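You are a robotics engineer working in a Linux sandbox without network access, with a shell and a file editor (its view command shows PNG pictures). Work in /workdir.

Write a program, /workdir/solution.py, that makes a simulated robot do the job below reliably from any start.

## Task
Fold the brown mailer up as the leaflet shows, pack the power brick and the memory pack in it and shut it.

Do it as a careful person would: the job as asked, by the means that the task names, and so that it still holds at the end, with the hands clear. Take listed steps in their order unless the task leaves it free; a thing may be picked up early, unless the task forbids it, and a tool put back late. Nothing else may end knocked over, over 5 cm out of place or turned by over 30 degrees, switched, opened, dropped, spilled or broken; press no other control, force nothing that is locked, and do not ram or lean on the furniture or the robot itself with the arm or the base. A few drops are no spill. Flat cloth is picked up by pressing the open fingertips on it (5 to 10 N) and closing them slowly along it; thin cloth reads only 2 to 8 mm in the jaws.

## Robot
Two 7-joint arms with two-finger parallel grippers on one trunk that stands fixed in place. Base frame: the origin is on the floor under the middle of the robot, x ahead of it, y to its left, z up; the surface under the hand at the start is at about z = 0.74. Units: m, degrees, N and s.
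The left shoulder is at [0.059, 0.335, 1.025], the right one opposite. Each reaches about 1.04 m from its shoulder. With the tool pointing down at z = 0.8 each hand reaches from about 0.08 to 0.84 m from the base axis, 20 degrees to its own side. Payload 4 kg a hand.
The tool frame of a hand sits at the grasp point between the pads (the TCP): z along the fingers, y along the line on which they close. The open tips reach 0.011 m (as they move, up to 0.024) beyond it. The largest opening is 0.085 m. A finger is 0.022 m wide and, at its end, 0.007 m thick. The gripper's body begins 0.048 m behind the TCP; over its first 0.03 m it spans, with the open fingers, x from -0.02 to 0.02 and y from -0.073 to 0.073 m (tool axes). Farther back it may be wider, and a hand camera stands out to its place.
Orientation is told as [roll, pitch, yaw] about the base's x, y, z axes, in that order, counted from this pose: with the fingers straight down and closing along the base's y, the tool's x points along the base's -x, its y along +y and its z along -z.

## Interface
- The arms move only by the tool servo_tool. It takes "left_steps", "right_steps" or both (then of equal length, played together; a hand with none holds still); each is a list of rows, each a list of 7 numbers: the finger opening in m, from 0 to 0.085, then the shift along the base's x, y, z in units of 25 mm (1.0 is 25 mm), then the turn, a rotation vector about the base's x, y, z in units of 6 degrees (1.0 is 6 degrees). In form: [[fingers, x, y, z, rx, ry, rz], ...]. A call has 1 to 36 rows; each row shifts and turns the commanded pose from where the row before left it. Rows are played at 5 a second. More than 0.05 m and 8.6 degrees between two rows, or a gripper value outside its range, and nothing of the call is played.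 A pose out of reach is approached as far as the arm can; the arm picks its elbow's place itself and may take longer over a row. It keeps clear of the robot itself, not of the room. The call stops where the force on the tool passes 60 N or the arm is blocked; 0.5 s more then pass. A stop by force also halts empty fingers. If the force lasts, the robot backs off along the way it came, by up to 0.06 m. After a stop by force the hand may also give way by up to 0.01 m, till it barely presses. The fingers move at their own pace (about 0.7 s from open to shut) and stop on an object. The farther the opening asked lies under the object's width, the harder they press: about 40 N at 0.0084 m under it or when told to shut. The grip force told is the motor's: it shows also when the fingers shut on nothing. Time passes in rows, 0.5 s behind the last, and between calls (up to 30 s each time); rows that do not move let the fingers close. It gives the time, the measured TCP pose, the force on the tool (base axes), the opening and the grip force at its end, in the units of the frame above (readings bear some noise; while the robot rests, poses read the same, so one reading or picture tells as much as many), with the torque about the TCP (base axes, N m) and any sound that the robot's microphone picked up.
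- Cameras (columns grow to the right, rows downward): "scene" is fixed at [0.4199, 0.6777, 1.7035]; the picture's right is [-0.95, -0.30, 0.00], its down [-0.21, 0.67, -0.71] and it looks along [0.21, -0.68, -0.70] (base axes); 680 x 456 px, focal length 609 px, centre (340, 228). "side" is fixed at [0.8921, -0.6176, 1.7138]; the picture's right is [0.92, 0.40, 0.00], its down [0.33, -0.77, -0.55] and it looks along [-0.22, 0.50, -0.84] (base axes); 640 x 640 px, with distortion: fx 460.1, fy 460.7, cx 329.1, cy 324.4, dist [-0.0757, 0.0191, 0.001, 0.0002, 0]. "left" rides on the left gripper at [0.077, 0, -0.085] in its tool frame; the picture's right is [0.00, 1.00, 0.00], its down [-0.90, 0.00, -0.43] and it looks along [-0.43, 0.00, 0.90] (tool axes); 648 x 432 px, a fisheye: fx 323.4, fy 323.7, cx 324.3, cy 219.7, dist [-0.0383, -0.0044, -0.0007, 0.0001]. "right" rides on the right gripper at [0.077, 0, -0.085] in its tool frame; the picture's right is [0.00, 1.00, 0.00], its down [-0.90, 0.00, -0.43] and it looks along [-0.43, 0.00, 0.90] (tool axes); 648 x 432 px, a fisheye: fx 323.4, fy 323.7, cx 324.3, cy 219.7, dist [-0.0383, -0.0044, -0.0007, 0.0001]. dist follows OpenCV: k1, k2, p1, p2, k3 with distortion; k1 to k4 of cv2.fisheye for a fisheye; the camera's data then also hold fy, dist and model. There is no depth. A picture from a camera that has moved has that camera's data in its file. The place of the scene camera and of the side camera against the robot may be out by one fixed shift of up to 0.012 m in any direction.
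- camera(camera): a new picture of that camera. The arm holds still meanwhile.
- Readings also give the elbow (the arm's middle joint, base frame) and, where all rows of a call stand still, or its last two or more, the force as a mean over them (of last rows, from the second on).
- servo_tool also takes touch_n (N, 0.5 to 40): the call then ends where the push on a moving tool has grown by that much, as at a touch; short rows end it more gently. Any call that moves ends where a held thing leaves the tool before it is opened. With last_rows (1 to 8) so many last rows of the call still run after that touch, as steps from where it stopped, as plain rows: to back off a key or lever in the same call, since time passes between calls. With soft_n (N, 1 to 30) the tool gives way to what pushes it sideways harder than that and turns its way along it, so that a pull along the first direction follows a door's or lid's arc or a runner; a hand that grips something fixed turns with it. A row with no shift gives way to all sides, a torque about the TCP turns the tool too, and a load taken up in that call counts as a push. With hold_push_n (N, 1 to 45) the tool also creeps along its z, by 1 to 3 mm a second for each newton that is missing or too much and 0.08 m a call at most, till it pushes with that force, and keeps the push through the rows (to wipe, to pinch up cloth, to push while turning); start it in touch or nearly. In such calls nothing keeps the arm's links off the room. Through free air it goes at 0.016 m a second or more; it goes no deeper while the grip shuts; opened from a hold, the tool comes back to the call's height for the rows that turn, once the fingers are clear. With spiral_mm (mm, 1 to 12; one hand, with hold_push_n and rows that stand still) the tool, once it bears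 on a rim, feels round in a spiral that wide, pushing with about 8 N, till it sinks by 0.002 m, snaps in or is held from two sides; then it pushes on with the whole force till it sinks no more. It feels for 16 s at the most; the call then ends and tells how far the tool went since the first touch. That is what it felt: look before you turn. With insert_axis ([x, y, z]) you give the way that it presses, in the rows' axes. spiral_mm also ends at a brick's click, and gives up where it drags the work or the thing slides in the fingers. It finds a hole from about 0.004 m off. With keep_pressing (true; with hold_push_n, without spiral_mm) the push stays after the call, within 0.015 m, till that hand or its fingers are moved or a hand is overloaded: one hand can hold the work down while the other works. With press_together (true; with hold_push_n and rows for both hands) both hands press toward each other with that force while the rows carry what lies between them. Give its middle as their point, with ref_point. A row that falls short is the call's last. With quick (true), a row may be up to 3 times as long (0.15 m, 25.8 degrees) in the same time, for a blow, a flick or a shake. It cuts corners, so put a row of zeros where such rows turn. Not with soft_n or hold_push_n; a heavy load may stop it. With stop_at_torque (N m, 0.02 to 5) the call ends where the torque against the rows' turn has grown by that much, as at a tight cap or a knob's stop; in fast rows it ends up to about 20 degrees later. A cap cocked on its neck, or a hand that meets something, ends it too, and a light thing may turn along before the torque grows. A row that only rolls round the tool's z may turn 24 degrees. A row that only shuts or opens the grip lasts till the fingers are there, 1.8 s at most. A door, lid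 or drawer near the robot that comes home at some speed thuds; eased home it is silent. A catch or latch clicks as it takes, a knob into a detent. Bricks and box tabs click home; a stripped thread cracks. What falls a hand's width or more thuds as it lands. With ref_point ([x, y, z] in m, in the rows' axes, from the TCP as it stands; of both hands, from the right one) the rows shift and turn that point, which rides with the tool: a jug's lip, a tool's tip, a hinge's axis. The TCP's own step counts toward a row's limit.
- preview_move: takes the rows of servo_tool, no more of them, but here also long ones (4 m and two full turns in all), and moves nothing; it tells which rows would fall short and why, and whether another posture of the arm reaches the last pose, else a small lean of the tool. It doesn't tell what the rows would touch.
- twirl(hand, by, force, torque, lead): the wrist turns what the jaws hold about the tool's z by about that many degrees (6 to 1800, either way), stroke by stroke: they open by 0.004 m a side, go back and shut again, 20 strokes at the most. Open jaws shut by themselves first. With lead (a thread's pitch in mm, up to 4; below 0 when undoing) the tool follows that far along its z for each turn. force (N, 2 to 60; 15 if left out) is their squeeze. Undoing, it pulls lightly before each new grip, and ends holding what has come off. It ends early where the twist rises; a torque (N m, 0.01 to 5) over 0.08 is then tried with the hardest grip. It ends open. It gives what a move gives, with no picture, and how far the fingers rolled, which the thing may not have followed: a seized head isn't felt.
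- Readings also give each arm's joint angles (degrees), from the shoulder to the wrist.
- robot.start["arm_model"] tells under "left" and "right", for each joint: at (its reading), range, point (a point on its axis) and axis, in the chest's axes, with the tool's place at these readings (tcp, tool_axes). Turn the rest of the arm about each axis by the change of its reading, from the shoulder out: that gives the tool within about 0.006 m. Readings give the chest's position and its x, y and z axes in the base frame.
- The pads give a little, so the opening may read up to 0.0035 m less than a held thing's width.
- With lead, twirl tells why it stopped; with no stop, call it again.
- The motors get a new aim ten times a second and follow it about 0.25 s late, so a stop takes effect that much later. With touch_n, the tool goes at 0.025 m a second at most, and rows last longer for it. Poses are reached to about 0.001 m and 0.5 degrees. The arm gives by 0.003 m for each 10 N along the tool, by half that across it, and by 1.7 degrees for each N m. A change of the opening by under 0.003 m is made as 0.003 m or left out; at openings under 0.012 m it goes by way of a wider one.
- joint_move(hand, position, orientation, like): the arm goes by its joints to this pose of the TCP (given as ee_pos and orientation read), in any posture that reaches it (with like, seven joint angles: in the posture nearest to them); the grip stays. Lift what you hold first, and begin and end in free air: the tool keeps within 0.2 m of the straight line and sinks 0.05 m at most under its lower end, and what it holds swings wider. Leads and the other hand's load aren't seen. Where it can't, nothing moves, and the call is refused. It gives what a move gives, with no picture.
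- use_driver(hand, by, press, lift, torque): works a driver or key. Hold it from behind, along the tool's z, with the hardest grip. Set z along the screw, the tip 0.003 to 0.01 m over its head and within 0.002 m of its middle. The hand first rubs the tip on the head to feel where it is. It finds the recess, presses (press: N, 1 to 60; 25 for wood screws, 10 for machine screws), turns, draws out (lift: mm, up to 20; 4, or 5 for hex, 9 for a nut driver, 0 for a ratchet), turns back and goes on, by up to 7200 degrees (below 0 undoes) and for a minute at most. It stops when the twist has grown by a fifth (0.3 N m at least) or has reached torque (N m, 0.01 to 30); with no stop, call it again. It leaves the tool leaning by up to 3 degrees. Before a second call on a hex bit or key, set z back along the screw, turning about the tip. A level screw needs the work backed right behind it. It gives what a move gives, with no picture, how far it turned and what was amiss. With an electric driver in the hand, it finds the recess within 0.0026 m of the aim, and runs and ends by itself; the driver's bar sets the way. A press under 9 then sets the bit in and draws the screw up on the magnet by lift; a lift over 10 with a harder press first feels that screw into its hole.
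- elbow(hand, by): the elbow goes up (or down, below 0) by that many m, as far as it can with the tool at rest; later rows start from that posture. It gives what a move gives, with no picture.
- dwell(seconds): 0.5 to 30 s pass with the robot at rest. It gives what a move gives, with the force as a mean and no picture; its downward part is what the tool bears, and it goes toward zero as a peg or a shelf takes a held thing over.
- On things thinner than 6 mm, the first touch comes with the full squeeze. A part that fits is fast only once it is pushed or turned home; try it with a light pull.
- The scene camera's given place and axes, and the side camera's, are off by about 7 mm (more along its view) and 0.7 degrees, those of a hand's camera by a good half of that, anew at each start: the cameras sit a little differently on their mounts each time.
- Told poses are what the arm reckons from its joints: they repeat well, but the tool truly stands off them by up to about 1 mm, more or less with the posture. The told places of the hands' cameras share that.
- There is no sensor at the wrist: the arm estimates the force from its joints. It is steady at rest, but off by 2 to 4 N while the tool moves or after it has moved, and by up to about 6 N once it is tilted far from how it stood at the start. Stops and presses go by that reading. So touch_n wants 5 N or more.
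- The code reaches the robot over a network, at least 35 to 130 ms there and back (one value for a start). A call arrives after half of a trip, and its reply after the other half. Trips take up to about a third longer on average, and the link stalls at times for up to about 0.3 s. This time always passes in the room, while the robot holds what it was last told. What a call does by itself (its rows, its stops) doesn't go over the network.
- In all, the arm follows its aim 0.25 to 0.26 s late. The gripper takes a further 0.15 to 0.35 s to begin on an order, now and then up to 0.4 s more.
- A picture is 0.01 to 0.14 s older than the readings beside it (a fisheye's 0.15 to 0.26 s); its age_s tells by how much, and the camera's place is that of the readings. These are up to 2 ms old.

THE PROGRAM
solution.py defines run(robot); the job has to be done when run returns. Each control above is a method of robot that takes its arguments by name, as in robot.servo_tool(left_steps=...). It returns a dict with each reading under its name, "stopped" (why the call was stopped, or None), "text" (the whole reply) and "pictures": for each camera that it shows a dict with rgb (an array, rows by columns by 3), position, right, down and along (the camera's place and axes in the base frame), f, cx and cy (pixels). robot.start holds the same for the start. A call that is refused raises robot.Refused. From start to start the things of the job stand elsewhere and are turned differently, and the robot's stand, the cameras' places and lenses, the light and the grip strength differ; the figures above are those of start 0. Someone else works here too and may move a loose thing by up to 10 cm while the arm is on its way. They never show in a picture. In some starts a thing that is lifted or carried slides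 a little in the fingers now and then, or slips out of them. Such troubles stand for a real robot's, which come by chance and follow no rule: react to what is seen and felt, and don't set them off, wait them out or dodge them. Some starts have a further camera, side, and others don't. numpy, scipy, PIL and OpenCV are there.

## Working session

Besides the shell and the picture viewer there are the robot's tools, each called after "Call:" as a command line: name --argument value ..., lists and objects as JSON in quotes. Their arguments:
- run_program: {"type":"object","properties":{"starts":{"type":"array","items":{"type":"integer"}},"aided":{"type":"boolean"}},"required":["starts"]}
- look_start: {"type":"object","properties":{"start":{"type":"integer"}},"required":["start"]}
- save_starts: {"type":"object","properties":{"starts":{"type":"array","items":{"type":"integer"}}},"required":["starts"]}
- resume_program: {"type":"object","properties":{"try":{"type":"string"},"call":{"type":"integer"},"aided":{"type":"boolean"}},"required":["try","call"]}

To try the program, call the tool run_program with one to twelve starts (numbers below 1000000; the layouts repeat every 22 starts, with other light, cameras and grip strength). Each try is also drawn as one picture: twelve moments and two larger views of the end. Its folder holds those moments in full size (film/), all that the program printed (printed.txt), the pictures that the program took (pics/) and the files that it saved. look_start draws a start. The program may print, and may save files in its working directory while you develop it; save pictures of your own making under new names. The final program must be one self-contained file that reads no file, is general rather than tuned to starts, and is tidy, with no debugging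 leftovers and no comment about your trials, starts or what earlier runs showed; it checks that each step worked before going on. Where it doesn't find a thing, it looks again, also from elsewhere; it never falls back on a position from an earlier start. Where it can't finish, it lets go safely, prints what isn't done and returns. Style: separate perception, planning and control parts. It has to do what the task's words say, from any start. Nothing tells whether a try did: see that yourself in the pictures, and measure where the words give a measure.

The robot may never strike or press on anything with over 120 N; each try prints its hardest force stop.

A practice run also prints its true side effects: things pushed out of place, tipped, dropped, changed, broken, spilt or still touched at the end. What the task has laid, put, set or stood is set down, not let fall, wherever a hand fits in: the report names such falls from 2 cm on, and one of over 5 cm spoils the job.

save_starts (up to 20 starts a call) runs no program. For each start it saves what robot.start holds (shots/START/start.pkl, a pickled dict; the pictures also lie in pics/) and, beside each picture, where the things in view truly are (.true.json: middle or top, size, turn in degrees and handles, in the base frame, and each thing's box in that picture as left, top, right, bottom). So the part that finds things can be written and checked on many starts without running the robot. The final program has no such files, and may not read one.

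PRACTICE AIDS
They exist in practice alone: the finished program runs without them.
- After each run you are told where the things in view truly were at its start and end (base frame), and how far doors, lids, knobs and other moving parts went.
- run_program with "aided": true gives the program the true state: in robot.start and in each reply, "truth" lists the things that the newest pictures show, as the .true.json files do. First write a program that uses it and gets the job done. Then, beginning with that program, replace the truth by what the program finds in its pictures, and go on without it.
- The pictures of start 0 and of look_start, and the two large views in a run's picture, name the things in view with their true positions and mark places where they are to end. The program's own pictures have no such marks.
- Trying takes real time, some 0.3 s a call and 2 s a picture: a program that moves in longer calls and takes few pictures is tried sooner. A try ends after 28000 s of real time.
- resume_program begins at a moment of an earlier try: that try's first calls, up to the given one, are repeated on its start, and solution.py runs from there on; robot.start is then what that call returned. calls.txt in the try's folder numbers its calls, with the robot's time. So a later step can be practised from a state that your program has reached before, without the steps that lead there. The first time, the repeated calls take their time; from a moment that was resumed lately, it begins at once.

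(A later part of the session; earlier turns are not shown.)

Call:
run_program --starts '[24,25,26,27,34,35,36,37]' --aided true

```text
start 24: the program ran to its end; ended at 1128 s after 443 calls; force stops 0; side effects: none; picture: runs/128_start24/film.png
truly, at the start (base frame, m): brown mailer middle [0.588, 0.089, 0.741], turned -107.0 degrees; power brick middle [0.812, 0.339, 0.752], turned 128.0 degrees; brown mailer inside top [0.591, 0.088, 0.743], turned -107.0 degrees; memory pack middle [0.64, -0.186, 0.749], turned 153.0 degrees; brown mailer right inner wall middle [0.526, -0.114, 0.741], turned to 0.0 degrees (shut 90.0, open 0.0); brown mailer right wall top middle [0.537, -0.079, 0.741], turned to 0.0 degrees (shut 90.0, open 0.0); brown mailer right outer wall middle [0.548, -0.043, 0.741], turned to 0.0 degrees (shut 90.0, open 0.0); brown mailer right back ear middle [0.641, -0.061, 0.741], turned to 0.0 degrees (shut 90.0, open 0.0); brown mailer right front ear middle [0.46, -0.006, 0.741], turned to -0.0 degrees (shut 90.0, open 0.0); brown mailer left front ear middle [0.534, 0.238, 0.741], turned to -0.0 degrees (shut 90.0, open 0.0); brown mailer right lid wing middle [0.735, -0.079, 0.741], turned to 0.0 degrees (shut 90.0, open 0.0); brown mailer front wall middle [0.496, 0.116, 0.741], turned to 0.0 degrees (shut 90.0, open 0.0); brown mailer left outer wall middle [0.627, 0.22, 0.741], turned to 0.0 degrees (shut 90.0, open 0.0); brown mailer left wall top middle [0.638, 0.256, 0.741], turned to 0.0 degrees (shut 90.0, open 0.0); brown mailer left inner wall middle [0.649, 0.291, 0.741], turned to 0.0 degrees (shut 90.0, open 0.0); brown mailer back wall middle [0.679, 0.061, 0.741], turned to -0.0 degrees (shut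 90.0, open 0.0)
truly, at the end (base frame, m): brown mailer middle [0.554, 0.059, 0.741], turned -91.0 degrees; power brick middle [0.812, 0.339, 0.752], turned 128.0 degrees; brown mailer inside top [0.558, 0.059, 0.743], turned -91.0 degrees; memory pack middle [0.725, -0.309, 0.749], turned 137.0 degrees; brown mailer right lid wing middle [0.616, -0.059, 0.87], turned to 0.0 degrees (shut 90.0, open 0.0); brown mailer left lid wing middle [0.62, 0.176, 0.87], turned to -1.2 degrees (shut 90.0, open 0.0); brown mailer right wall top middle [0.553, -0.041, 0.81], turned to 87.4 degrees (shut 90.0, open 0.0); brown mailer left wall top middle [0.555, 0.159, 0.809], turned to 91.9 degrees (shut 90.0, open 0.0); brown mailer tuck flap middle [0.619, 0.058, 0.96], turned to 0.8 degrees (shut 90.0, open 0.0); brown mailer right front ear middle [0.519, -0.041, 0.774], turned to 89.5 degrees (shut 90.0, open 0.0); brown mailer left front ear middle [0.521, 0.16, 0.774], turned to 89.5 degrees (shut 90.0, open 0.0); brown mailer right outer wall middle [0.553, -0.044, 0.776], turned to 89.6 degrees (shut 90.0, open 0.0); brown mailer left outer wall middle [0.555, 0.163, 0.776], turned to 89.6 degrees (shut 90.0, open 0.0); brown mailer right inner wall middle [0.553, -0.037, 0.776], turned to 92.0 degrees (shut 90.0, open 0.0); brown mailer left inner wall middle [0.555, 0.155, 0.776], turned to 87.5 degrees (shut 90.0, open 0.0); brown mailer right back ear middle [0.587, -0.041, 0.774], turned to 89.5 degrees (shut 90.0, open 0.0)
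truly, parts that move: brown mailer right inner wall turns from 90 (shut) to 0 (open) degrees: 0 at the start, 0 to 127.3 on the way, 92 at the end; brown mailer right wall top turns from 90 (shut) to 0 (open) degrees: 0 at the start, -18.6 to 89.8 on the way, 87.4 at the end; brown mailer right outer wall turns from 90 (shut) to 0 (open) degrees: 0 at the start, 0 to 93 on the way, 89.6 at the end; brown mailer right back ear turns from 90 (shut) to 0 (open) degrees: 0 at the start, -1.1 to 145.8 on the way, 89.5 at the end; brown mailer right front ear turns from 90 (shut) to 0 (open) degrees: -0 at the start, -2.2 to 149.1 on the way, 89.5 at the end; brown mailer left front ear turns from 90 (shut) to 0 (open) degrees: -0 at the start, -2.2 to 150.8 on the way, 89.5 at the end; brown mailer right lid wing turns from 90 (shut) to 0 (open) degrees: 0 at the start, 0 to 0.1 on the way, 0 at the end; brown mailer front wall turns from 90 (shut) to 0 (open) degrees: 0 at the start, 0 to 135.5 on the way, 89.4 at the end
Trying again: card is wedged in the right hand
Trying again: card is wedged in the left hand

start 25: the program ran to its end; ended at 884 s after 330 calls; force stops 0; side effects: none; picture: runs/128_start25/film.png
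truly, at the start (base frame, m): brown mailer middle [0.614, -0.22, 0.741], turned -21.0 degrees; power brick middle [0.456, 0.141, 0.752], turned 47.0 degrees; brown mailer inside top [0.615, -0.216, 0.743], turned -21.0 degrees; memory pack middle [0.679, -0.468, 0.749], turned -20.0 degrees; brown mailer front wall middle [0.579, -0.308, 0.741], turned to 0.0 degrees (shut 90.0, open 0.0); brown mailer left lid wing middle [0.572, 0.0, 0.741], turned to 0.0 degrees (shut 90.0, open 0.0); brown mailer right front ear middle [0.699, -0.353, 0.741], turned to -0.0 degrees (shut 90.0, open 0.0); brown mailer left back ear middle [0.529, -0.086, 0.741], turned to 0.0 degrees (shut 90.0, open 0.0); brown mailer lid middle [0.682, -0.043, 0.741], turned to -0.0 degrees (shut 90.0, open 0.0); brown mailer left front ear middle [0.461, -0.262, 0.741], turned to -0.0 degrees (shut 90.0, open 0.0); brown mailer tuck flap middle [0.714, 0.041, 0.741], turned to -0.0 degrees (shut 90.0, open 0.0); brown mailer back wall middle [0.648, -0.13, 0.741], turned to -0.0 degrees (shut 90.0, open 0.0); brown mailer left outer wall middle [0.485, -0.17, 0.741], turned to 0.0 degrees (shut 90.0, open 0.0); brown mailer left wall top middle [0.45, -0.157, 0.741], turned to 0.0 degrees (shut 90.0, open 0.0); brown mailer left inner wall middle [0.416, -0.144, 0.741], turned to 0.0 degrees (shut 90.0, open 0.0); brown mailer right outer wall middle [0.742, -0.269, 0.741], turned to 0.0 degrees (shut 90.0, open 0.0)
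truly, at the end (base frame, m): brown mailer middle [0.553, 0.034, 0.741], turned -89.0 degrees; power brick middle [0.727, 0.399, 0.752], turned -130.0 degrees; brown mailer inside top [0.557, 0.034, 0.743], turned -89.0 degrees; memory pack middle [0.679, -0.468, 0.749], turned -20.0 degrees; brown mailer left lid wing middle [0.616, 0.153, 0.87], turned to -1.3 degrees (shut 90.0, open 0.0); brown mailer right lid wing middle [0.619, -0.082, 0.87], turned to 0.1 degrees (shut 90.0, open 0.0); brown mailer left wall top middle [0.551, 0.134, 0.809], turned to 93.2 degrees (shut 90.0, open 0.0); brown mailer right wall top middle [0.554, -0.066, 0.809], turned to 93.8 degrees (shut 90.0, open 0.0); brown mailer tuck flap middle [0.62, 0.035, 0.96], turned to 1.0 degrees (shut 90.0, open 0.0); brown mailer right front ear middle [0.52, -0.066, 0.774], turned to 89.6 degrees (shut 90.0, open 0.0); brown mailer left front ear middle [0.517, 0.134, 0.774], turned to 89.6 degrees (shut 90.0, open 0.0); brown mailer left outer wall middle [0.551, 0.138, 0.776], turned to 89.6 degrees (shut 90.0, open 0.0); brown mailer right outer wall middle [0.554, -0.069, 0.776], turned to 89.6 degrees (shut 90.0, open 0.0); brown mailer left inner wall middle [0.551, 0.131, 0.776], turned to 86.2 degrees (shut 90.0, open 0.0); brown mailer right inner wall middle [0.554, -0.062, 0.776], turned to 85.6 degrees (shut 90.0, open 0.0); brown mailer left back ear middle [0.585, 0.135, 0.775], turned to 89.5 degrees (shut 90.0, open 0.0)
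truly, parts that move: brown mailer front wall turns from 90 (shut) to 0 (open) degrees: 0 at the start, 0 to 135.7 on the way, 90.1 at the end; brown mailer left lid wing turns from 90 (shut) to 0 (open) degrees: 0 at the start, -2 to 1.7 on the way, -1.3 at the end; brown mailer right front ear turns from 90 (shut) to 0 (open) degrees: -0 at the start, -2.5 to 145.9 on the way, 89.6 at the end; brown mailer left back ear turns from 90 (shut) to 0 (open) degrees: 0 at the start, -3.5 to 152.3 on the way, 89.5 at the end; brown mailer lid turns from 90 (shut) to 0 (open) degrees: -0 at the start, -2.4 to 13.5 on the way, -1.3 at the end; brown mailer left front ear turns from 90 (shut) to 0 (open) degrees: -0 at the start, -2.5 to 150 on the way, 89.6 at the end; brown mailer tuck flap turns from 90 (shut) to 0 (open) degrees: -0 at the start, -0 to 2.3 on the way, 1 at the end; brown mailer back wall turns from 90 (shut) to 0 (open) degrees: -0 at the start, -0 to 136.9 on the way, 89.2 at the end

start 26: the program ran to its end; ended at 928 s after 365 calls; force stops 0; side effects: none; picture: runs/128_start26/film.png
truly, at the start (base frame, m): brown mailer middle [0.569, 0.202, 0.741], turned 179.0 degrees; power brick middle [0.679, 0.453, 0.752], turned 41.0 degrees; brown mailer inside top [0.569, 0.198, 0.743], turned 179.0 degrees; memory pack middle [0.586, -0.292, 0.749], turned 71.0 degrees; brown mailer right lid wing middle [0.448, 0.014, 0.741], turned to 0.0 degrees (shut 90.0, open 0.0); brown mailer right front ear middle [0.444, 0.299, 0.741], turned to -0.0 degrees (shut 90.0, open 0.0); brown mailer front wall middle [0.571, 0.297, 0.741], turned to 0.0 degrees (shut 90.0, open 0.0); brown mailer tuck flap middle [0.563, -0.078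, 0.741], turned to -0.0 degrees (shut 90.0, open 0.0); brown mailer lid middle [0.565, 0.012, 0.741], turned to -0.0 degrees (shut 90.0, open 0.0); brown mailer right back ear middle [0.44, 0.11, 0.741], turned to 0.0 degrees (shut 90.0, open 0.0); brown mailer right outer wall middle [0.432, 0.205, 0.741], turned to 0.0 degrees (shut 90.0, open 0.0); brown mailer right wall top middle [0.394, 0.206, 0.741], turned to 0.0 degrees (shut 90.0, open 0.0); brown mailer back wall middle [0.567, 0.106, 0.741], turned to -0.0 degrees (shut 90.0, open 0.0); brown mailer left front ear middle [0.699, 0.293, 0.741], turned to -0.0 degrees (shut 90.0, open 0.0); brown mailer right inner wall middle [0.357, 0.206, 0.741], turned to 0.0 degrees (shut 90.0, open 0.0); brown mailer left lid wing middle [0.682, 0.009, 0.741], turned to 0.0 degrees (shut 90.0, open 0.0)
truly, at the end (base frame, m): brown mailer middle [0.551, 0.115, 0.741], turned -90.0 degrees; power brick middle [0.727, 0.475, 0.752], turned -125.0 degrees; brown mailer inside top [0.555, 0.115, 0.743], turned -90.0 degrees; memory pack middle [0.698, -0.326, 0.749], turned 136.0 degrees; brown mailer left lid wing middle [0.616, 0.232, 0.87], turned to -1.3 degrees (shut 90.0, open 0.0); brown mailer tuck flap middle [0.618, 0.115, 0.96], turned to 0.9 degrees (shut 90.0, open 0.0); brown mailer left wall top middle [0.551, 0.215, 0.809], turned to 93.1 degrees (shut 90.0, open 0.0); brown mailer right lid wing middle [0.616, -0.003, 0.87], turned to 0.0 degrees (shut 90.0, open 0.0); brown mailer left front ear middle [0.517, 0.215, 0.774], turned to 89.6 degrees (shut 90.0, open 0.0); brown mailer left outer wall middle [0.551, 0.218, 0.776], turned to 89.6 degrees (shut 90.0, open 0.0); brown mailer left inner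 wall middle [0.551, 0.211, 0.776], turned to 86.3 degrees (shut 90.0, open 0.0); brown mailer lid middle [0.616, 0.115, 0.869], turned to -1.2 degrees (shut 90.0, open 0.0); brown mailer right wall top middle [0.551, 0.014, 0.809], turned to 93.3 degrees (shut 90.0, open 0.0); brown mailer left back ear middle [0.585, 0.215, 0.775], turned to 89.5 degrees (shut 90.0, open 0.0); brown mailer right front ear middle [0.517, 0.014, 0.774], turned to 89.6 degrees (shut 90.0, open 0.0); brown mailer right outer wall middle [0.551, 0.011, 0.776], turned to 89.6 degrees (shut 90.0, open 0.0)
truly, parts that move: brown mailer right lid wing turns from 90 (shut) to 0 (open) degrees: 0 at the start, 0 to 0.1 on the way, 0 at the end; brown mailer right front ear turns from 90 (shut) to 0 (open) degrees: -0 at the start, -2.8 to 146.5 on the way, 89.6 at the end; brown mailer front wall turns from 90 (shut) to 0 (open) degrees: 0 at the start, 0 to 135.9 on the way, 90.2 at the end; brown mailer tuck flap turns from 90 (shut) to 0 (open) degrees: -0 at the start, -0 to 2.3 on the way, 0.9 at the end; brown mailer lid turns from 90 (shut) to 0 (open) degrees: -0 at the start, -1.7 to 13.7 on the way, -1.2 at the end; brown mailer right back ear turns from 90 (shut) to 0 (open) degrees: 0 at the start, -1 to 146.9 on the way, 89.5 at the end; brown mailer right outer wall turns from 90 (shut) to 0 (open) degrees: 0 at the start, 0 to 92.8 on the way, 89.6 at the end; brown mailer right wall top turns from 90 (shut) to 0 (open) degrees: 0 at the start, 0 to 98.2 on the way, 93.3 at the end

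start 27: the program ran to its end; ended at 1003 s after 375 calls; force stops 0; side effects: none; picture: runs/128_start27/film.png
truly, at the start (base frame, m): brown mailer middle [0.536, -0.106, 0.741], turned -113.0 degrees; power brick middle [0.656, 0.335, 0.752], turned -118.0 degrees; brown mailer inside top [0.54, -0.108, 0.743], turned -113.0 degrees; memory pack middle [0.634, -0.406, 0.749], turned 152.0 degrees; brown mailer right outer wall middle [0.483, -0.233, 0.741], turned to 0.0 degrees (shut 90.0, open 0.0); brown mailer right wall top middle [0.468, -0.268, 0.741], turned to 0.0 degrees (shut 90.0, open 0.0); brown mailer right inner wall middle [0.454, -0.301, 0.741], turned to 0.0 degrees (shut 90.0, open 0.0); brown mailer right back ear middle [0.574, -0.26, 0.741], turned to 0.0 degrees (shut 90.0, open 0.0); brown mailer left front ear middle [0.498, 0.048, 0.741], turned to -0.0 degrees (shut 90.0, open 0.0); brown mailer right front ear middle [0.4, -0.188, 0.741], turned to -0.0 degrees (shut 90.0, open 0.0); brown mailer left inner wall middle [0.618, 0.089, 0.741], turned to 0.0 degrees (shut 90.0, open 0.0); brown mailer left wall top middle [0.603, 0.055, 0.741], turned to 0.0 degrees (shut 90.0, open 0.0); brown mailer left outer wall middle [0.589, 0.021, 0.741], turned to 0.0 degrees (shut 90.0, open 0.0); brown mailer back wall middle [0.624, -0.143, 0.741], turned to -0.0 degrees (shut 90.0, open 0.0); brown mailer front wall middle [0.448, -0.069, 0.741], turned to 0.0 degrees (shut 90.0, open 0.0); brown mailer right lid wing middle [0.666, -0.288, 0.741], turned to 0.0 degrees (shut 90.0, open 0.0)
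truly, at the end (base frame, m): brown mailer middle [0.557, 0.03, 0.741], turned -91.0 degrees; power brick middle [0.774, 0.356, 0.752], turned 46.0 degrees; brown mailer inside top [0.561, 0.03, 0.743], turned -91.0 degrees; memory pack middle [0.684, -0.433, 0.749], turned 126.0 degrees; brown mailer right lid wing middle [0.619, -0.089, 0.87], turned to -0.1 degrees (shut 90.0, open 0.0); brown mailer left lid wing middle [0.624, 0.146, 0.87], turned to -1.1 degrees (shut 90.0, open 0.0); brown mailer left wall top middle [0.559, 0.13, 0.809], turned to 92.9 degrees (shut 90.0, open 0.0); brown mailer right wall top middle [0.555, -0.07, 0.809], turned to 92.2 degrees (shut 90.0, open 0.0); brown mailer tuck flap middle [0.624, 0.029, 0.96], turned to 0.9 degrees (shut 90.0, open 0.0); brown mailer left front ear middle [0.525, 0.131, 0.774], turned to 89.5 degrees (shut 90.0, open 0.0); brown mailer right front ear middle [0.521, -0.069, 0.774], turned to 89.5 degrees (shut 90.0, open 0.0); brown mailer right outer wall middle [0.555, -0.074, 0.776], turned to 89.6 degrees (shut 90.0, open 0.0); brown mailer left outer wall middle [0.559, 0.133, 0.776], turned to 89.6 degrees (shut 90.0, open 0.0); brown mailer left inner wall middle [0.559, 0.126, 0.776], turned to 86.5 degrees (shut 90.0, open 0.0); brown mailer right inner wall middle [0.555, -0.066, 0.776], turned to 87.2 degrees (shut 90.0, open 0.0); brown mailer right back ear middle [0.589, -0.071, 0.775], turned to 89.5 degrees (shut 90.0, open 0.0)
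truly, parts that move: brown mailer right outer wall turns from 90 (shut) to 0 (open) degrees: 0 at the start, 0 to 93.4 on the way, 89.6 at the end; brown mailer right wall top turns from 90 (shut) to 0 (open) degrees: 0 at the start, 0 to 98.3 on the way, 92.2 at the end; brown mailer right inner wall turns from 90 (shut) to 0 (open) degrees: 0 at the start, 0 to 109.6 on the way, 87.2 at the end; brown mailer right back ear turns from 90 (shut) to 0 (open) degrees: 0 at the start, -1.1 to 145.6 on the way, 89.5 at the end; brown mailer left front ear turns from 90 (shut) to 0 (open) degrees: -0 at the start, -1.9 to 150.7 on the way, 89.5 at the end; brown mailer right front ear turns from 90 (shut) to 0 (open) degrees: -0 at the start, -1.9 to 146.2 on the way, 89.5 at the end; brown mailer left inner wall turns from 90 (shut) to 0 (open) degrees: 0 at the start, 0 to 109.2 on the way, 86.5 at the end; brown mailer left wall top turns from 90 (shut) to 0 (open) degrees: 0 at the start, -36.8 to 98.8 on the way, 92.9 at the end
Trying again: card is wedged in the left hand
Trying again: card is wedged in the left hand

start 34: the program ran to its end; ended at 836 s after 320 calls; force stops 0; side effects: none; picture: runs/128_start34/film.png
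truly, at the start (base frame, m): brown mailer middle [0.523, 0.04, 0.741], turned -88.0 degrees; power brick middle [0.686, 0.352, 0.752], turned -131.0 degrees; brown mailer inside top [0.527, 0.04, 0.743], turned -88.0 degrees; memory pack middle [0.709, -0.197, 0.749], turned -4.0 degrees; brown mailer right inner wall middle [0.53, -0.172, 0.741], turned to 0.0 degrees (shut 90.0, open 0.0); brown mailer right wall top middle [0.529, -0.135, 0.741], turned to 0.0 degrees (shut 90.0, open 0.0); brown mailer right outer wall middle [0.528, -0.098, 0.741], turned to 0.0 degrees (shut 90.0, open 0.0); brown mailer right front ear middle [0.433, -0.091, 0.741], turned to -0.0 degrees (shut 90.0, open 0.0); brown mailer left inner wall middle [0.517, 0.251, 0.741], turned to 0.0 degrees (shut 90.0, open 0.0); brown mailer left wall top middle [0.518, 0.215, 0.741], turned to 0.0 degrees (shut 90.0, open 0.0); brown mailer left outer wall middle [0.519, 0.177, 0.741], turned to 0.0 degrees (shut 90.0, open 0.0); brown mailer right back ear middle [0.621, -0.085, 0.741], turned to 0.0 degrees (shut 90.0, open 0.0); brown mailer left front ear middle [0.425, 0.164, 0.741], turned to -0.0 degrees (shut 90.0, open 0.0); brown mailer left back ear middle [0.614, 0.17, 0.741], turned to 0.0 degrees (shut 90.0, open 0.0); brown mailer right lid wing middle [0.717, -0.072, 0.741], turned to 0.0 degrees (shut 90.0, open 0.0); brown mailer front wall middle [0.428, 0.037, 0.741], turned to 0.0 degrees (shut 90.0, open 0.0)
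truly, at the end (base frame, m): brown mailer middle [0.548, 0.065, 0.741], turned -89.0 degrees; power brick middle [0.724, 0.424, 0.752], turned 53.0 degrees; brown mailer inside top [0.552, 0.065, 0.743], turned -89.0 degrees; memory pack middle [0.723, -0.294, 0.749], turned 138.0 degrees; brown mailer right lid wing middle [0.616, -0.052, 0.87], turned to -0.7 degrees (shut 90.0, open 0.0); brown mailer left lid wing middle [0.611, 0.183, 0.87], turned to -1.3 degrees (shut 90.0, open 0.0); brown mailer right wall top middle [0.55, -0.036, 0.81], turned to 84.2 degrees (shut 90.0, open 0.0); brown mailer tuck flap middle [0.615, 0.066, 0.96], turned to 1.0 degrees (shut 90.0, open 0.0); brown mailer left wall top middle [0.546, 0.165, 0.809], turned to 93.1 degrees (shut 90.0, open 0.0); brown mailer right front ear middle [0.516, -0.036, 0.775], turned to 89.5 degrees (shut 90.0, open 0.0); brown mailer right outer wall middle [0.55, -0.039, 0.776], turned to 89.6 degrees (shut 90.0, open 0.0); brown mailer right inner wall middle [0.55, -0.032, 0.777], turned to 95.1 degrees (shut 90.0, open 0.0); brown mailer left front ear middle [0.512, 0.164, 0.775], turned to 89.5 degrees (shut 90.0, open 0.0); brown mailer left outer wall middle [0.546, 0.168, 0.776], turned to 89.6 degrees (shut 90.0, open 0.0); brown mailer lid middle [0.613, 0.066, 0.869], turned to -0.9 degrees (shut 90.0, open 0.0); brown mailer right back ear middle [0.585, -0.035, 0.775], turned to 89.5 degrees (shut 90.0, open 0.0)
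truly, parts that move: brown mailer right inner wall turns from 90 (shut) to 0 (open) degrees: 0 at the start, 0 to 109.8 on the way, 95.1 at the end; brown mailer right wall top turns from 90 (shut) to 0 (open) degrees: 0 at the start, 0 to 91.8 on the way, 84.2 at the end; brown mailer right outer wall turns from 90 (shut) to 0 (open) degrees: 0 at the start, 0 to 93.1 on the way, 89.6 at the end; brown mailer right front ear turns from 90 (shut) to 0 (open) degrees: -0 at the start, -1.6 to 149 on the way, 89.5 at the end; brown mailer left inner wall turns from 90 (shut) to 0 (open) degrees: 0 at the start, 0 to 108.2 on the way, 86.3 at the end; brown mailer left wall top turns from 90 (shut) to 0 (open) degrees: 0 at the start, 0 to 99.2 on the way, 93.1 at the end; brown mailer left outer wall turns from 90 (shut) to 0 (open) degrees: 0 at the start, -0.1 to 90.4 on the way, 89.6 at the end; brown mailer right back ear turns from 90 (shut) to 0 (open) degrees: 0 at the start, -1.1 to 146.8 on the way, 89.5 at the end

start 35: the program ran to its end; ended at 1034 s after 426 calls; force stops 0; side effects: none; picture: runs/128_start35/film.png
truly, at the start (base frame, m): brown mailer middle [0.566, 0.066, 0.741], turned -131.0 degrees; power brick middle [0.646, 0.382, 0.752], turned -108.0 degrees; brown mailer inside top [0.569, 0.064, 0.743], turned -131.0 degrees; memory pack middle [0.813, -0.275, 0.749], turned -63.0 degrees; brown mailer right back ear middle [0.553, -0.092, 0.741], turned to 0.0 degrees (shut 90.0, open 0.0); brown mailer right lid wing middle [0.632, -0.147, 0.741], turned to 0.0 degrees (shut 90.0, open 0.0); brown mailer left front ear middle [0.579, 0.224, 0.741], turned to -0.0 degrees (shut 90.0, open 0.0); brown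 mailer right inner wall middle [0.427, -0.093, 0.741], turned to 0.0 degrees (shut 90.0, open 0.0); brown mailer right wall top middle [0.451, -0.065, 0.741], turned to 0.0 degrees (shut 90.0, open 0.0); brown mailer right outer wall middle [0.476, -0.037, 0.741], turned to 0.0 degrees (shut 90.0, open 0.0); brown mailer front wall middle [0.494, 0.129, 0.741], turned to 0.0 degrees (shut 90.0, open 0.0); brown mailer left outer wall middle [0.657, 0.17, 0.741], turned to 0.0 degrees (shut 90.0, open 0.0); brown mailer back wall middle [0.638, 0.003, 0.741], turned to -0.0 degrees (shut 90.0, open 0.0); brown mailer left wall top middle [0.681, 0.198, 0.741], turned to 0.0 degrees (shut 90.0, open 0.0); brown mailer lid middle [0.709, -0.058, 0.741], turned to -0.0 degrees (shut 90.0, open 0.0); brown mailer right front ear middle [0.411, 0.032, 0.741], turned to -0.0 degrees (shut 90.0, open 0.0)
truly, at the end (base frame, m): brown mailer middle [0.553, 0.034, 0.741], turned -89.0 degrees; power brick middle [0.775, 0.362, 0.752], turned 47.0 degrees; brown mailer inside top [0.557, 0.034, 0.743], turned -89.0 degrees; memory pack middle [0.813, -0.275, 0.749], turned -63.0 degrees; brown mailer left lid wing middle [0.615, 0.153, 0.87], turned to -1.3 degrees (shut 90.0, open 0.0); brown mailer right lid wing middle [0.618, -0.082, 0.87], turned to 0.5 degrees (shut 90.0, open 0.0); brown mailer right wall top middle [0.555, -0.066, 0.81], turned to 88.4 degrees (shut 90.0, open 0.0); brown mailer left wall top middle [0.551, 0.134, 0.809], turned to 93.0 degrees (shut 90.0, open 0.0); brown mailer tuck flap middle [0.618, 0.035, 0.96], turned to 0.9 degrees (shut 90.0, open 0.0); brown mailer right front ear middle [0.521, -0.067, 0.774], turned to 89.5 degrees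 (shut 90.0, open 0.0); brown mailer left front ear middle [0.517, 0.134, 0.774], turned to 89.6 degrees (shut 90.0, open 0.0); brown mailer left outer wall middle [0.551, 0.138, 0.776], turned to 89.6 degrees (shut 90.0, open 0.0); brown mailer right outer wall middle [0.555, -0.069, 0.776], turned to 89.6 degrees (shut 90.0, open 0.0); brown mailer right inner wall middle [0.555, -0.062, 0.776], turned to 91.0 degrees (shut 90.0, open 0.0); brown mailer left inner wall middle [0.551, 0.131, 0.776], turned to 86.4 degrees (shut 90.0, open 0.0); brown mailer left back ear middle [0.585, 0.135, 0.774], turned to 89.5 degrees (shut 90.0, open 0.0)
truly, parts that move: brown mailer right back ear turns from 90 (shut) to 0 (open) degrees: 0 at the start, -1.1 to 145.5 on the way, 89.5 at the end; brown mailer right lid wing turns from 90 (shut) to 0 (open) degrees: 0 at the start, 0 to 0.8 on the way, 0.5 at the end; brown mailer left front ear turns from 90 (shut) to 0 (open) degrees: -0 at the start, -1 to 151.3 on the way, 89.6 at the end; brown mailer right inner wall turns from 90 (shut) to 0 (open) degrees: 0 at the start, 0 to 110.3 on the way, 91 at the end; brown mailer right wall top turns from 90 (shut) to 0 (open) degrees: 0 at the start, 0 to 98.9 on the way, 88.4 at the end; brown mailer right outer wall turns from 90 (shut) to 0 (open) degrees: 0 at the start, -0.1 to 93.2 on the way, 89.6 at the end; brown mailer front wall turns from 90 (shut) to 0 (open) degrees: 0 at the start, 0 to 134.7 on the way, 90.2 at the end; brown mailer left outer wall turns from 90 (shut) to 0 (open) degrees: 0 at the start, -0.1 to 90.4 on the way, 89.6 at the end
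Trying again: the right hand does not hold what it should
Trying again: card is wedged in the right hand

start 36: the program ran to its end; ended at 1091 s after 422 calls; force stops 0; side effects: none; picture: runs/128_start36/film.png
truly, at the start (base frame, m): brown mailer middle [0.557, 0.087, 0.741], turned -69.0 degrees; power brick middle [0.634, 0.39, 0.752], turned -59.0 degrees; brown mailer inside top [0.561, 0.088, 0.743], turned -69.0 degrees; memory pack middle [0.699, -0.349, 0.749], turned 80.0 degrees; brown mailer right front ear middle [0.516, -0.067, 0.741], turned to -0.0 degrees (shut 90.0, open 0.0); brown mailer right wall top middle [0.621, -0.076, 0.741], turned to 0.0 degrees (shut 90.0, open 0.0); brown mailer right outer wall middle [0.607, -0.041, 0.741], turned to 0.0 degrees (shut 90.0, open 0.0); brown mailer right inner wall middle [0.634, -0.11, 0.741], turned to 0.0 degrees (shut 90.0, open 0.0); brown mailer left inner wall middle [0.479, 0.284, 0.741], turned to 0.0 degrees (shut 90.0, open 0.0); brown mailer left wall top middle [0.493, 0.249, 0.741], turned to 0.0 degrees (shut 90.0, open 0.0); brown mailer left outer wall middle [0.507, 0.215, 0.741], turned to 0.0 degrees (shut 90.0, open 0.0); brown mailer front wall middle [0.468, 0.052, 0.741], turned to 0.0 degrees (shut 90.0, open 0.0); brown mailer left front ear middle [0.423, 0.171, 0.741], turned to -0.0 degrees (shut 90.0, open 0.0); brown mailer right back ear middle [0.691, 0.002, 0.741], turned to 0.0 degrees (shut 90.0, open 0.0); brown mailer left back ear middle [0.598, 0.24, 0.741], turned to 0.0 degrees (shut 90.0, open 0.0); brown mailer back wall middle [0.646, 0.122, 0.741], turned to -0.0 degrees (shut 90.0, open 0.0)
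truly, at the end (base frame, m): brown mailer middle [0.556, 0.067, 0.741], turned -90.0 degrees; power brick middle [0.725, 0.424, 0.752], turned 52.0 degrees; brown mailer inside top [0.56, 0.067, 0.743], turned -90.0 degrees; memory pack middle [0.699, -0.349, 0.749], turned 80.0 degrees; brown mailer right lid wing middle [0.621, -0.051, 0.87], turned to 0.0 degrees (shut 90.0, open 0.0); brown mailer left lid wing middle [0.622, 0.184, 0.87], turned to -1.2 degrees (shut 90.0, open 0.0); brown mailer right wall top middle [0.556, -0.033, 0.81], turned to 87.1 degrees (shut 90.0, open 0.0); brown mailer left wall top middle [0.557, 0.167, 0.809], turned to 93.2 degrees (shut 90.0, open 0.0); brown mailer tuck flap middle [0.623, 0.067, 0.96], turned to 0.9 degrees (shut 90.0, open 0.0); brown mailer left front ear middle [0.522, 0.167, 0.775], turned to 89.5 degrees (shut 90.0, open 0.0); brown mailer right front ear middle [0.522, -0.033, 0.775], turned to 89.5 degrees (shut 90.0, open 0.0); brown mailer left outer wall middle [0.557, 0.17, 0.776], turned to 89.6 degrees (shut 90.0, open 0.0); brown mailer right outer wall middle [0.556, -0.037, 0.776], turned to 89.6 degrees (shut 90.0, open 0.0); brown mailer right inner wall middle [0.556, -0.029, 0.776], turned to 92.3 degrees (shut 90.0, open 0.0); brown mailer left inner wall middle [0.557, 0.163, 0.776], turned to 86.2 degrees (shut 90.0, open 0.0); brown mailer left back ear middle [0.591, 0.167, 0.775], turned to 89.5 degrees (shut 90.0, open 0.0)
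truly, parts that move: brown mailer right front ear turns from 90 (shut) to 0 (open) degrees: -0 at the start, -2.3 to 147.4 on the way, 89.5 at the end; brown mailer right wall top turns from 90 (shut) to 0 (open) degrees: 0 at the start, -16.9 to 89 on the way, 87.1 at the end; brown mailer right outer wall turns from 90 (shut) to 0 (open) degrees: 0 at the start, 0 to 93.1 on the way, 89.6 at the end; brown mailer right inner wall turns from 90 (shut) to 0 (open) degrees: 0 at the start, 0 to 132.3 on the way, 92.3 at the end; brown mailer left inner wall turns from 90 (shut) to 0 (open) degrees: 0 at the start, 0 to 108.8 on the way, 86.2 at the end; brown mailer left wall top turns from 90 (shut) to 0 (open) degrees: 0 at the start, 0 to 99.7 on the way, 93.2 at the end; brown mailer left outer wall turns from 90 (shut) to 0 (open) degrees: 0 at the start, -0.1 to 90.4 on the way, 89.6 at the end; brown mailer front wall turns from 90 (shut) to 0 (open) degrees: 0 at the start, 0 to 135.6 on the way, 89.1 at the end
Trying again: card is wedged in the right hand
Trying again: card is wedged in the left hand

start 37: the program ran to its end; ended at 848 s after 332 calls; force stops 0; side effects: none; picture: runs/128_start37/film.png
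truly, at the start (base frame, m): brown mailer middle [0.519, 0.09, 0.741], turned -60.0 degrees; power brick middle [0.772, 0.35, 0.752], turned -64.0 degrees; brown mailer inside top [0.522, 0.092, 0.743], turned -60.0 degrees; memory pack middle [0.74, -0.161, 0.749], turned 113.0 degrees; brown mailer right front ear middle [0.501, -0.067, 0.741], turned to -0.0 degrees (shut 90.0, open 0.0); brown mailer right inner wall middle [0.624, -0.093, 0.741], turned to 0.0 degrees (shut 90.0, open 0.0); brown mailer right wall top middle [0.606, -0.061, 0.741], turned to 0.0 degrees (shut 90.0, open 0.0); brown mailer right outer wall middle [0.587, -0.029, 0.741], turned to 0.0 degrees (shut 90.0, open 0.0); brown mailer left inner wall middle [0.413, 0.274, 0.741], turned to 0.0 degrees (shut 90.0, open 0.0); brown mailer left wall top middle [0.432, 0.242, 0.741], turned to 0.0 degrees (shut 90.0, open 0.0); brown mailer left outer wall middle [0.45, 0.21, 0.741], turned to 0.0 degrees (shut 90.0, open 0.0); brown mailer left back ear middle [0.537, 0.248, 0.741], turned to 0.0 degrees (shut 90.0, open 0.0); brown mailer front wall middle [0.436, 0.043, 0.741], turned to 0.0 degrees (shut 90.0, open 0.0); brown mailer left front ear middle [0.374, 0.154, 0.741], turned to -0.0 degrees (shut 90.0, open 0.0); brown mailer left lid wing middle [0.625, 0.287, 0.741], turned to 0.0 degrees (shut 90.0, open 0.0); brown mailer right back ear middle [0.664, 0.027, 0.741], turned to 0.0 degrees (shut 90.0, open 0.0)
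truly, at the end (base frame, m): brown mailer middle [0.545, 0.11, 0.741], turned -89.0 degrees; power brick middle [0.744, 0.393, 0.752], turned 49.0 degrees; brown mailer inside top [0.549, 0.11, 0.743], turned -89.0 degrees; memory pack middle [0.714, -0.275, 0.749], turned 141.0 degrees; brown mailer left lid wing middle [0.606, 0.229, 0.87], turned to -0.5 degrees (shut 90.0, open 0.0); brown mailer tuck flap middle [0.611, 0.111, 0.96], turned to 1.0 degrees (shut 90.0, open 0.0); brown mailer right lid wing middle [0.612, -0.006, 0.87], turned to 0.2 degrees (shut 90.0, open 0.0); brown mailer left wall top middle [0.542, 0.21, 0.809], turned to 93.0 degrees (shut 90.0, open 0.0); brown mailer left front ear middle [0.508, 0.209, 0.775], turned to 89.5 degrees (shut 90.0, open 0.0); brown mailer left outer wall middle [0.542, 0.213, 0.776], turned to 89.6 degrees (shut 90.0, open 0.0); brown mailer right wall top middle [0.547, 0.01, 0.809], turned to 92.6 degrees (shut 90.0, open 0.0); brown mailer left inner wall middle [0.542, 0.206, 0.776], turned to 86.3 degrees (shut 90.0, open 0.0); brown mailer lid middle [0.609, 0.111, 0.869], turned to -0.9 degrees (shut 90.0, open 0.0); brown mailer left back ear middle [0.577, 0.211, 0.775], turned to 89.5 degrees (shut 90.0, open 0.0); brown mailer right front ear middle [0.512, 0.009, 0.775], turned to 89.5 degrees (shut 90.0, open 0.0); brown mailer right outer wall middle [0.547, 0.006, 0.776], turned to 89.6 degrees (shut 90.0, open 0.0)
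truly, parts that move: brown mailer right front ear turns from 90 (shut) to 0 (open) degrees: -0 at the start, -3 to 145.7 on the way, 89.5 at the end; brown mailer right inner wall turns from 90 (shut) to 0 (open) degrees: 0 at the start, 0 to 109.7 on the way, 86.8 at the end; brown mailer right wall top turns from 90 (shut) to 0 (open) degrees: 0 at the start, 0 to 97.7 on the way, 92.6 at the end; brown mailer right outer wall turns from 90 (shut) to 0 (open) degrees: 0 at the start, 0 to 93.3 on the way, 89.6 at the end; brown mailer left inner wall turns from 90 (shut) to 0 (open) degrees: 0 at the start, 0 to 107.5 on the way, 86.3 at the end; brown mailer left wall top turns from 90 (shut) to 0 (open) degrees: 0 at the start, 0 to 99.5 on the way, 93 at the end; brown mailer left outer wall turns from 90 (shut) to 0 (open) degrees: 0 at the start, -0.1 to 90.4 on the way, 89.6 at the end; brown mailer left back ear turns from 90 (shut) to 0 (open) degrees: 0 at the start, -3.7 to 157.6 on the way, 89.5 at the end
```

```bash
cd /workdir && cp dev/solution_106.py solution.py; for s in 24 25 26 27 34 35 36 37; do echo "== $s"; grep -E "ROLLED|Trying again|Stopped" -B1 runs/128_start$s/log.txt | grep -E "ROLLED|>>>|look" | sed -E 's/\([0-9.,-]+\) //; s/ [LR][FB]E=[0-9]+//g; s/ q[0-9.]+ ERR \[[^]]*\]/ ERR/' | cut -c1-130; done
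```

```text
== 24
  look front=78 back=68 LO=45 RO=51 RT=26 RI=54 ERR RT+11 RI-6
ROLLED right nobrace clicks 0
>>> Trying again: card is wedged in the right hand
  look front=78 back=70 LO=45 RO=51 RT=3 RI=59 ERR RT+24 RI-21
ROLLED right again clicks 0
  look front=79 back=76 LO=44 RO=52 RT=28 RI=72 ERR LFE+4 LBE-3 RT+32 RI-8
ROLLED right again clicks 0
  look front=88 back=88 LO=44 RO=90 RT=88 RI=92 ERR LFE+7 LBE-4 RBE-4 RT+3 RI-4
ROLLED right again clicks 2
  look front=88 back=88 LO=88 LT=55 LI=23 RO=90 RT=88 RI=92 ERR LFE+4 LBE-6 LO-39 LT-25 LI+30 RBE-4 RT+4 RI-4
ROLLED left late clicks 2
>>> Trying again: card is wedged in the left hand
  look front=88 back=88 LO=51 LT=37 LI=56 RO=90 RT=88 RI=92 ERR LFE+5 LI+4 RBE-3 RT+3 RI-4
ROLLED left again clicks 2
  look front=89 back=89 LO=90 LT=92 LI=88 RO=90 RT=87 RI=92 ERR LBE-4 LT+4 RBE-3 RT+3 RI-3
ROLLED left again clicks 4
== 25
  look front=78 back=68 LO=46 RO=50 RT=25 RI=7 ERR RO+14 RT-25 RI-7
ROLLED right tipped clicks 0
  look front=90 back=89 LO=43 RO=90 RT=94 RI=86 ERR RFE-4 RBE-5 RT-3
ROLLED right again clicks 2
  look front=90 back=89 LO=50 LT=52 LI=8 RO=90 RT=94 RI=86 ERR LBE-5 LT-28 LI+34 RFE-3 RBE-4 RT-3
ROLLED left early clicks 2
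  look front=90 back=89 LO=90 LT=93 LI=86 RO=90 RT=94 RI=86 ERR LBE-6 LT+8 RFE-3 RBE-4 RT-3
ROLLED left again clicks 4
== 26
  look front=79 back=76 LO=43 RO=51 RT=49 RI=12 ERR RT-29 RI+32
ROLLED right early clicks 0
  look front=91 back=88 LO=40 RO=90 RT=93 RI=86 ERR RFE-3 RBE-3 RT-4 RI+3
ROLLED right again clicks 2
  look front=90 back=88 LO=49 LT=31 RO=90 RT=93 RI=86 ERR LO+17 LT-30 RFE-3
ROLLED left tipped clicks 2
  look front=90 back=89 LO=90 LT=93 LI=86 RO=90 RT=93 RI=86 ERR LBE-4 LT+9 RFE-3
ROLLED left again clicks 4
== 27
  look front=78 back=68 LO=46 RO=49 RT=16 ERR RO+9 RT-16
ROLLED right half clicks 0
  look front=90 back=89 LO=40 RO=90 RT=92 RI=87 ERR RFE-3 RBE-3 RT-4
ROLLED right again clicks 2
  look front=90 back=89 LO=50 LT=55 LI=24 RO=90 RT=92 RI=87 ERR LFE-3 LT-13 LI+18 RFE-3 RBE-4
ROLLED left late clicks 2
>>> Trying again: card is wedged in the left hand
  look front=90 back=89 LO=50 LT=42 LI=32 RO=90 RT=92 RI=87 ERR LI+7 RFE-5 RBE-3
ROLLED left again clicks 2
>>> Trying again: card is wedged in the left hand
  look front=89 back=89 LO=50 LT=6 LI=32 RO=90 RT=92 RI=87 ERR LT+6 RFE-5 RBE-3
ROLLED left again clicks 2
  look front=89 back=89 LO=90 LT=93 LI=86 RO=90 RT=92 RI=87 ERR LT+3 LI+4 RFE-4 RBE-3 RT-3
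ROLLED left again clicks 4
== 34
  look front=87 back=87 LO=42 RO=90 RT=85 RI=95 ERR RFE-3 RBE-3
ROLLED right weak clicks 2
  look front=88 back=88 LO=48 LT=20 RO=90 RT=84 RI=95 ERR LBE-4 LO+11 LT-20 RFE-4 RBE-5 RT+5 RI-10
ROLLED left half clicks 2
  look front=89 back=89 LO=90 LT=93 LI=86 RO=90 RT=84 RI=95 ERR LBE-6 LI+9 RFE-4 RBE-4 RT+6 RI-8
ROLLED left again clicks 4
== 35
>>> Trying again: the right hand does not hold what it should
  look front=78 back=76 LO=44 RO=50 RT=50 RI=27 ERR RO-3 RT-9 RI+14
ROLLED right late clicks 0
>>> Trying again: card is wedged in the right hand
  look front=78 back=74 LO=44 RO=51 RT=33 RI=27 ERR RBE-3 RI+3
ROLLED right again clicks 0
  look front=91 back=88 LO=40 RO=90 RT=88 RI=91 ERR LBE-3 RBE-5 RT+3 RI-5
ROLLED right again clicks 2
  look front=90 back=88 LO=90 LT=79 LI=100 RO=90 RT=88 RI=91 ERR LFE-6 LBE-8 LT+22 LI-16 RBE-4 RI-4
ROLLED left unseated clicks 2
  look front=90 back=89 LO=90 LT=93 LI=86 RO=90 RT=88 RI=91 ERR LFE-6 LBE-6 LT+8 LI-3 RBE-6 RT+3 RI-3
ROLLED left again clicks 4
== 36
  look front=78 back=68 LO=46 RO=51 RT=25 RI=53 ERR RT+6 RI-4
ROLLED right nobrace clicks 0
>>> Trying again: card is wedged in the right hand
  look front=78 back=68 LO=45 RO=51 RT=3 RI=53 ERR RT+19 RI-16
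ROLLED right again clicks 0
  look front=79 back=76 LO=42 RO=50 RT=29 RI=73 ERR RT+9 RI-7
ROLLED right again clicks 0
  look front=88 back=88 LO=41 RO=90 RT=88 RI=92 ERR LBE-4 RBE-4 RT-5 RI+3
ROLLED right again clicks 2
  look front=88 back=88 LO=51 LT=54 LI=14 RO=90 RT=87 RI=92 ERR LBE-8 LT-29 LI+35 RBE-3 RT+4 RI-6
ROLLED left nobrace clicks 2
>>> Trying again: card is wedged in the left hand
  look front=88 back=88 LO=50 LT=37 LI=14 RO=90 RT=87 RI=92 ERR LBE-5 LT-21 LI+24 RBE-3 RT+3 RI-5
ROLLED left again clicks 2
  look front=89 back=89 LO=90 LT=93 LI=86 RO=90 RT=87 RI=92 ERR LFE-5 LBE-6 RBE-3 RT+4 RI-5
ROLLED left again clicks 4
== 37
  look front=87 back=87 LO=42 RO=90 RT=93 RI=86 ERR RFE-5
ROLLED right weak clicks 2
  look front=88 back=88 LO=50 LT=53 LI=7 RO=90 RT=93 RI=86 ERR LBE-3 LT-29 LI+33 RFE-6
ROLLED left early clicks 2
  look front=89 back=89 LO=90 LT=93 LI=86 RO=90 RT=93 RI=87 ERR LFE-5 LT+3 LI+3 RFE-6
ROLLED left again clicks 4
```

```bash
cd /workdir && cp -r parts parts_bak_128 && for s in 27 35 36 24; do echo "== $s"; grep -B6 -A3 ">>> Trying again: card is wedged" runs/128_start$s/log.txt | grep -v "^--" | sed -E 's/\([0-9.]+,[0-9.]+,-[0-9.]+\) //; s/ [LR][FB]E=[0-9]+//g' | cut -c1-120 | head -20; done
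```

```text
== 27
  unmoved True [+0.5 -1.0 -0.0]
[316] 838s servo L36(-130,-15,100) f[1,-1,-1] g85 e343 | 
[317] 840s servo L4(-130,-15,100) f[0,-1,-1] g85 e343 | 
[318] 844s servo L16(-71,9,83) f[-1,-2,3] g86 e378 | LO=87 LT=25 LI=15
[319] 845s servo L4(-89,9,84) f[-2,3,10] g81 e425 | LO=78 LT=10 LI=32
[320] 849s servo L17(-93,9,54) f[-8,-1,28] g72 e120 | LO=72 LT=23 LI=65
>>> Trying again: card is wedged in the left hand
[321] 850s servo L4(-94,7,58) f[1,1,-1] g85 e120 | LO=67 LT=44 LI=39
[322] 852s servo L5(-90,-38,136) f[1,3,-1] g85 e161 | LO=50 LT=42 LI=32
[323] 854s servo R4(59,-8,4) f[3,-2,1] g0 e-180 | 
  unmoved True [+0.2 -1.0 +0.0]
[336] 903s servo L36(-141,-26,119) f[1,0,0] g85 e541 | (554.6,31.8,-89.8)
[337] 904s servo L4(-133,-14,100) f[0,0,0] g85 e537 | 
[338] 908s servo L17(-71,6,91) f[-1,-3,16] g87 e550 | LO=88 LT=-6 LI=26
[339] 911s servo L4(-90,8,92) f[-11,-6,33] g63 e568 | LO=90 LT=-37 LI=29
[340] 915s servo L17(-94,7,58) f[-10,0,34] g75 e366 | LO=70 LT=21 LI=57
>>> Trying again: card is wedged in the left hand
[341] 916s servo L4(-93,5,61) f[1,3,-1] g85 e367 | LT=27 LI=50
[342] 918s servo L5(-90,-40,139) f[0,2,-1] g85 e375 | LO=50 LT=6 LI=32
[343] 919s servo R4(58,-8,4) f[3,0,2] g0 e-185 | 
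== 35
  unmoved True [-1.3 +1.2 -0.4]
[291] 728s servo R36(132,-16,97) f[0,1,-1] g85 e-454 | 
[292] 729s servo R4(132,-16,97) f[0,0,-1] g85 e-454 | 
[293] 733s servo R19(69,3,88) f[2,-5,10] g87 e-472 | back=75 RO=89 RT=2 RI=23
[294] 735s servo R4(88,3,89) f[4,0,17] g81 e-504 | RO=79 RT=5 RI=21
[295] 739s servo R17(89,0,51) f[7,-2,16] g80 e-281 | back=74 RO=72 RT=34 RI=51
>>> Trying again: card is wedged in the right hand
[296] 740s servo R4(87,-1,54) f[2,0,0] g85 e-281 | RT=49 RI=33
[297] 742s servo R5(84,-46,132) f[1,1,0] g85 e-297 | RO=51 RT=33 RI=27
[298] 743s servo L4(-59,-8,4) f[0,2,2] g0 e186 | 
== 36
  unmoved True [-0.3 -0.6 -0.1]
[245] 656s servo R36(139,-28,119) f[-1,0,0] g85 e-374 | 
[246] 657s servo R4(130,-17,100) f[0,1,1] g85 e-374 | 
[247] 661s servo R16(74,8,88) f[2,-2,12] g87 e-418 | LO=45 RO=86 RT=-17 RI=46
[248] 662s servo R4(92,8,90) f[4,0,18] g82 e-454 | RO=78 RT=-13 RI=39
[249] 666s servo R17(91,6,48) f[4,2,12] g80 e-204 | RO=72 RT=12 RI=80
>>> Trying again: card is wedged in the right hand
[250] 668s servo R4(91,4,50) f[1,-1,-1] g85 e-204 | RO=70 RT=13 RI=76
[251] 669s servo R5(88,-40,128) f[1,0,-2] g85 e-232 | RO=52 RT=3 RI=53
[252] 671s servo L4(-57,-9,4) f[2,0,0] g0 e212 | 
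  unmoved True [-0.6 -0.9 -0.1]
[382] 987s servo L36(-129,-18,98) f[0,0,-4] g85 e368 | LO=50
[383] 988s servo L4(-130,-18,98) f[0,0,-4] g85 e367 | 
[384] 992s servo L17(-72,2,91) f[-2,-7,12] g87 e461 | LO=88 LT=6 LI=9
[385] 993s servo L4(-92,3,90) f[-6,-3,24] g81 e500 | LO=77 LT=10 LI=8
[386] 997s servo L18(-93,2,53) f[-10,-6,22] g79 e137 | LO=68 LT=55 LI=28
>>> Trying again: card is wedged in the left hand
[387] 999s servo L4(-92,0,54) f[0,-3,-2] g85 e135 | LT=61 LI=22
[388] 1000s servo L5(-89,-45,133) f[1,-1,-3] g85 e180 | LO=50 LT=37 LI=14
[389] 1002s servo R4(60,-9,4) f[0,-1,1] g0 e-186 | (556.2,66.8,-90.0)
== 24
  unmoved True [-0.7 -0.2 -0.1]
[241] 649s servo R36(140,-28,119) f[-1,-1,-1] g85 e-414 | 
[242] 650s servo R4(131,-17,99) f[1,-2,-2] g85 e-411 | 
[243] 654s servo R16(70,12,82) f[-2,-1,-3] g85 e-431 | RO=89 RT=25
[244] 656s servo R4(87,10,79) f[-1,-3,-1] g78 e-468 | RO=77 RT=-19 RI=97
[245] 660s servo R17(74,13,56) f[-9,-2,23] g66 e-247 | back=70 RO=88 RI=103
>>> Trying again: card is wedged in the right hand
[246] 661s servo R4(75,12,60) f[0,1,1] g79 e-248 | RO=82 RT=4 RI=68
[247] 663s servo R5(78,-35,137) f[0,2,-1] g78 e-268 | RO=51 RT=3 RI=59
[248] 664s servo L4(-58,-8,3) f[0,0,2] g0 e213 | 
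  unmoved True [-1.1 +0.1 -0.2]
[380] 983s servo L36(-141,-28,119) f[-1,1,0] g85 e417 | 
[381] 984s servo L4(-131,-16,100) f[2,-1,0] g85 e384 | 
[382] 988s servo L16(-69,10,82) f[-1,-1,1] g85 e428 | LO=89 LT=44 LI=19
[383] 990s servo L4(-88,7,80) f[-1,2,2] g84 e479 | LO=74 LT=39 LI=36
[384] 994s servo L17(-86,7,44) f[-1,-4,15] g64 e141 | LO=79 LT=13 LI=107
>>> Trying again: card is wedged in the left hand
[385] 996s servo L4(-86,4,46) f[0,0,-1] g76 e139 | LO=74 LT=37 LI=60
[386] 997s servo L5(-86,-42,124) f[0,1,0] g76 e188 | LO=51 LI=56
[387] 999s servo R4(58,-10,4) f[-2,0,1] g0 e-207 | 
```

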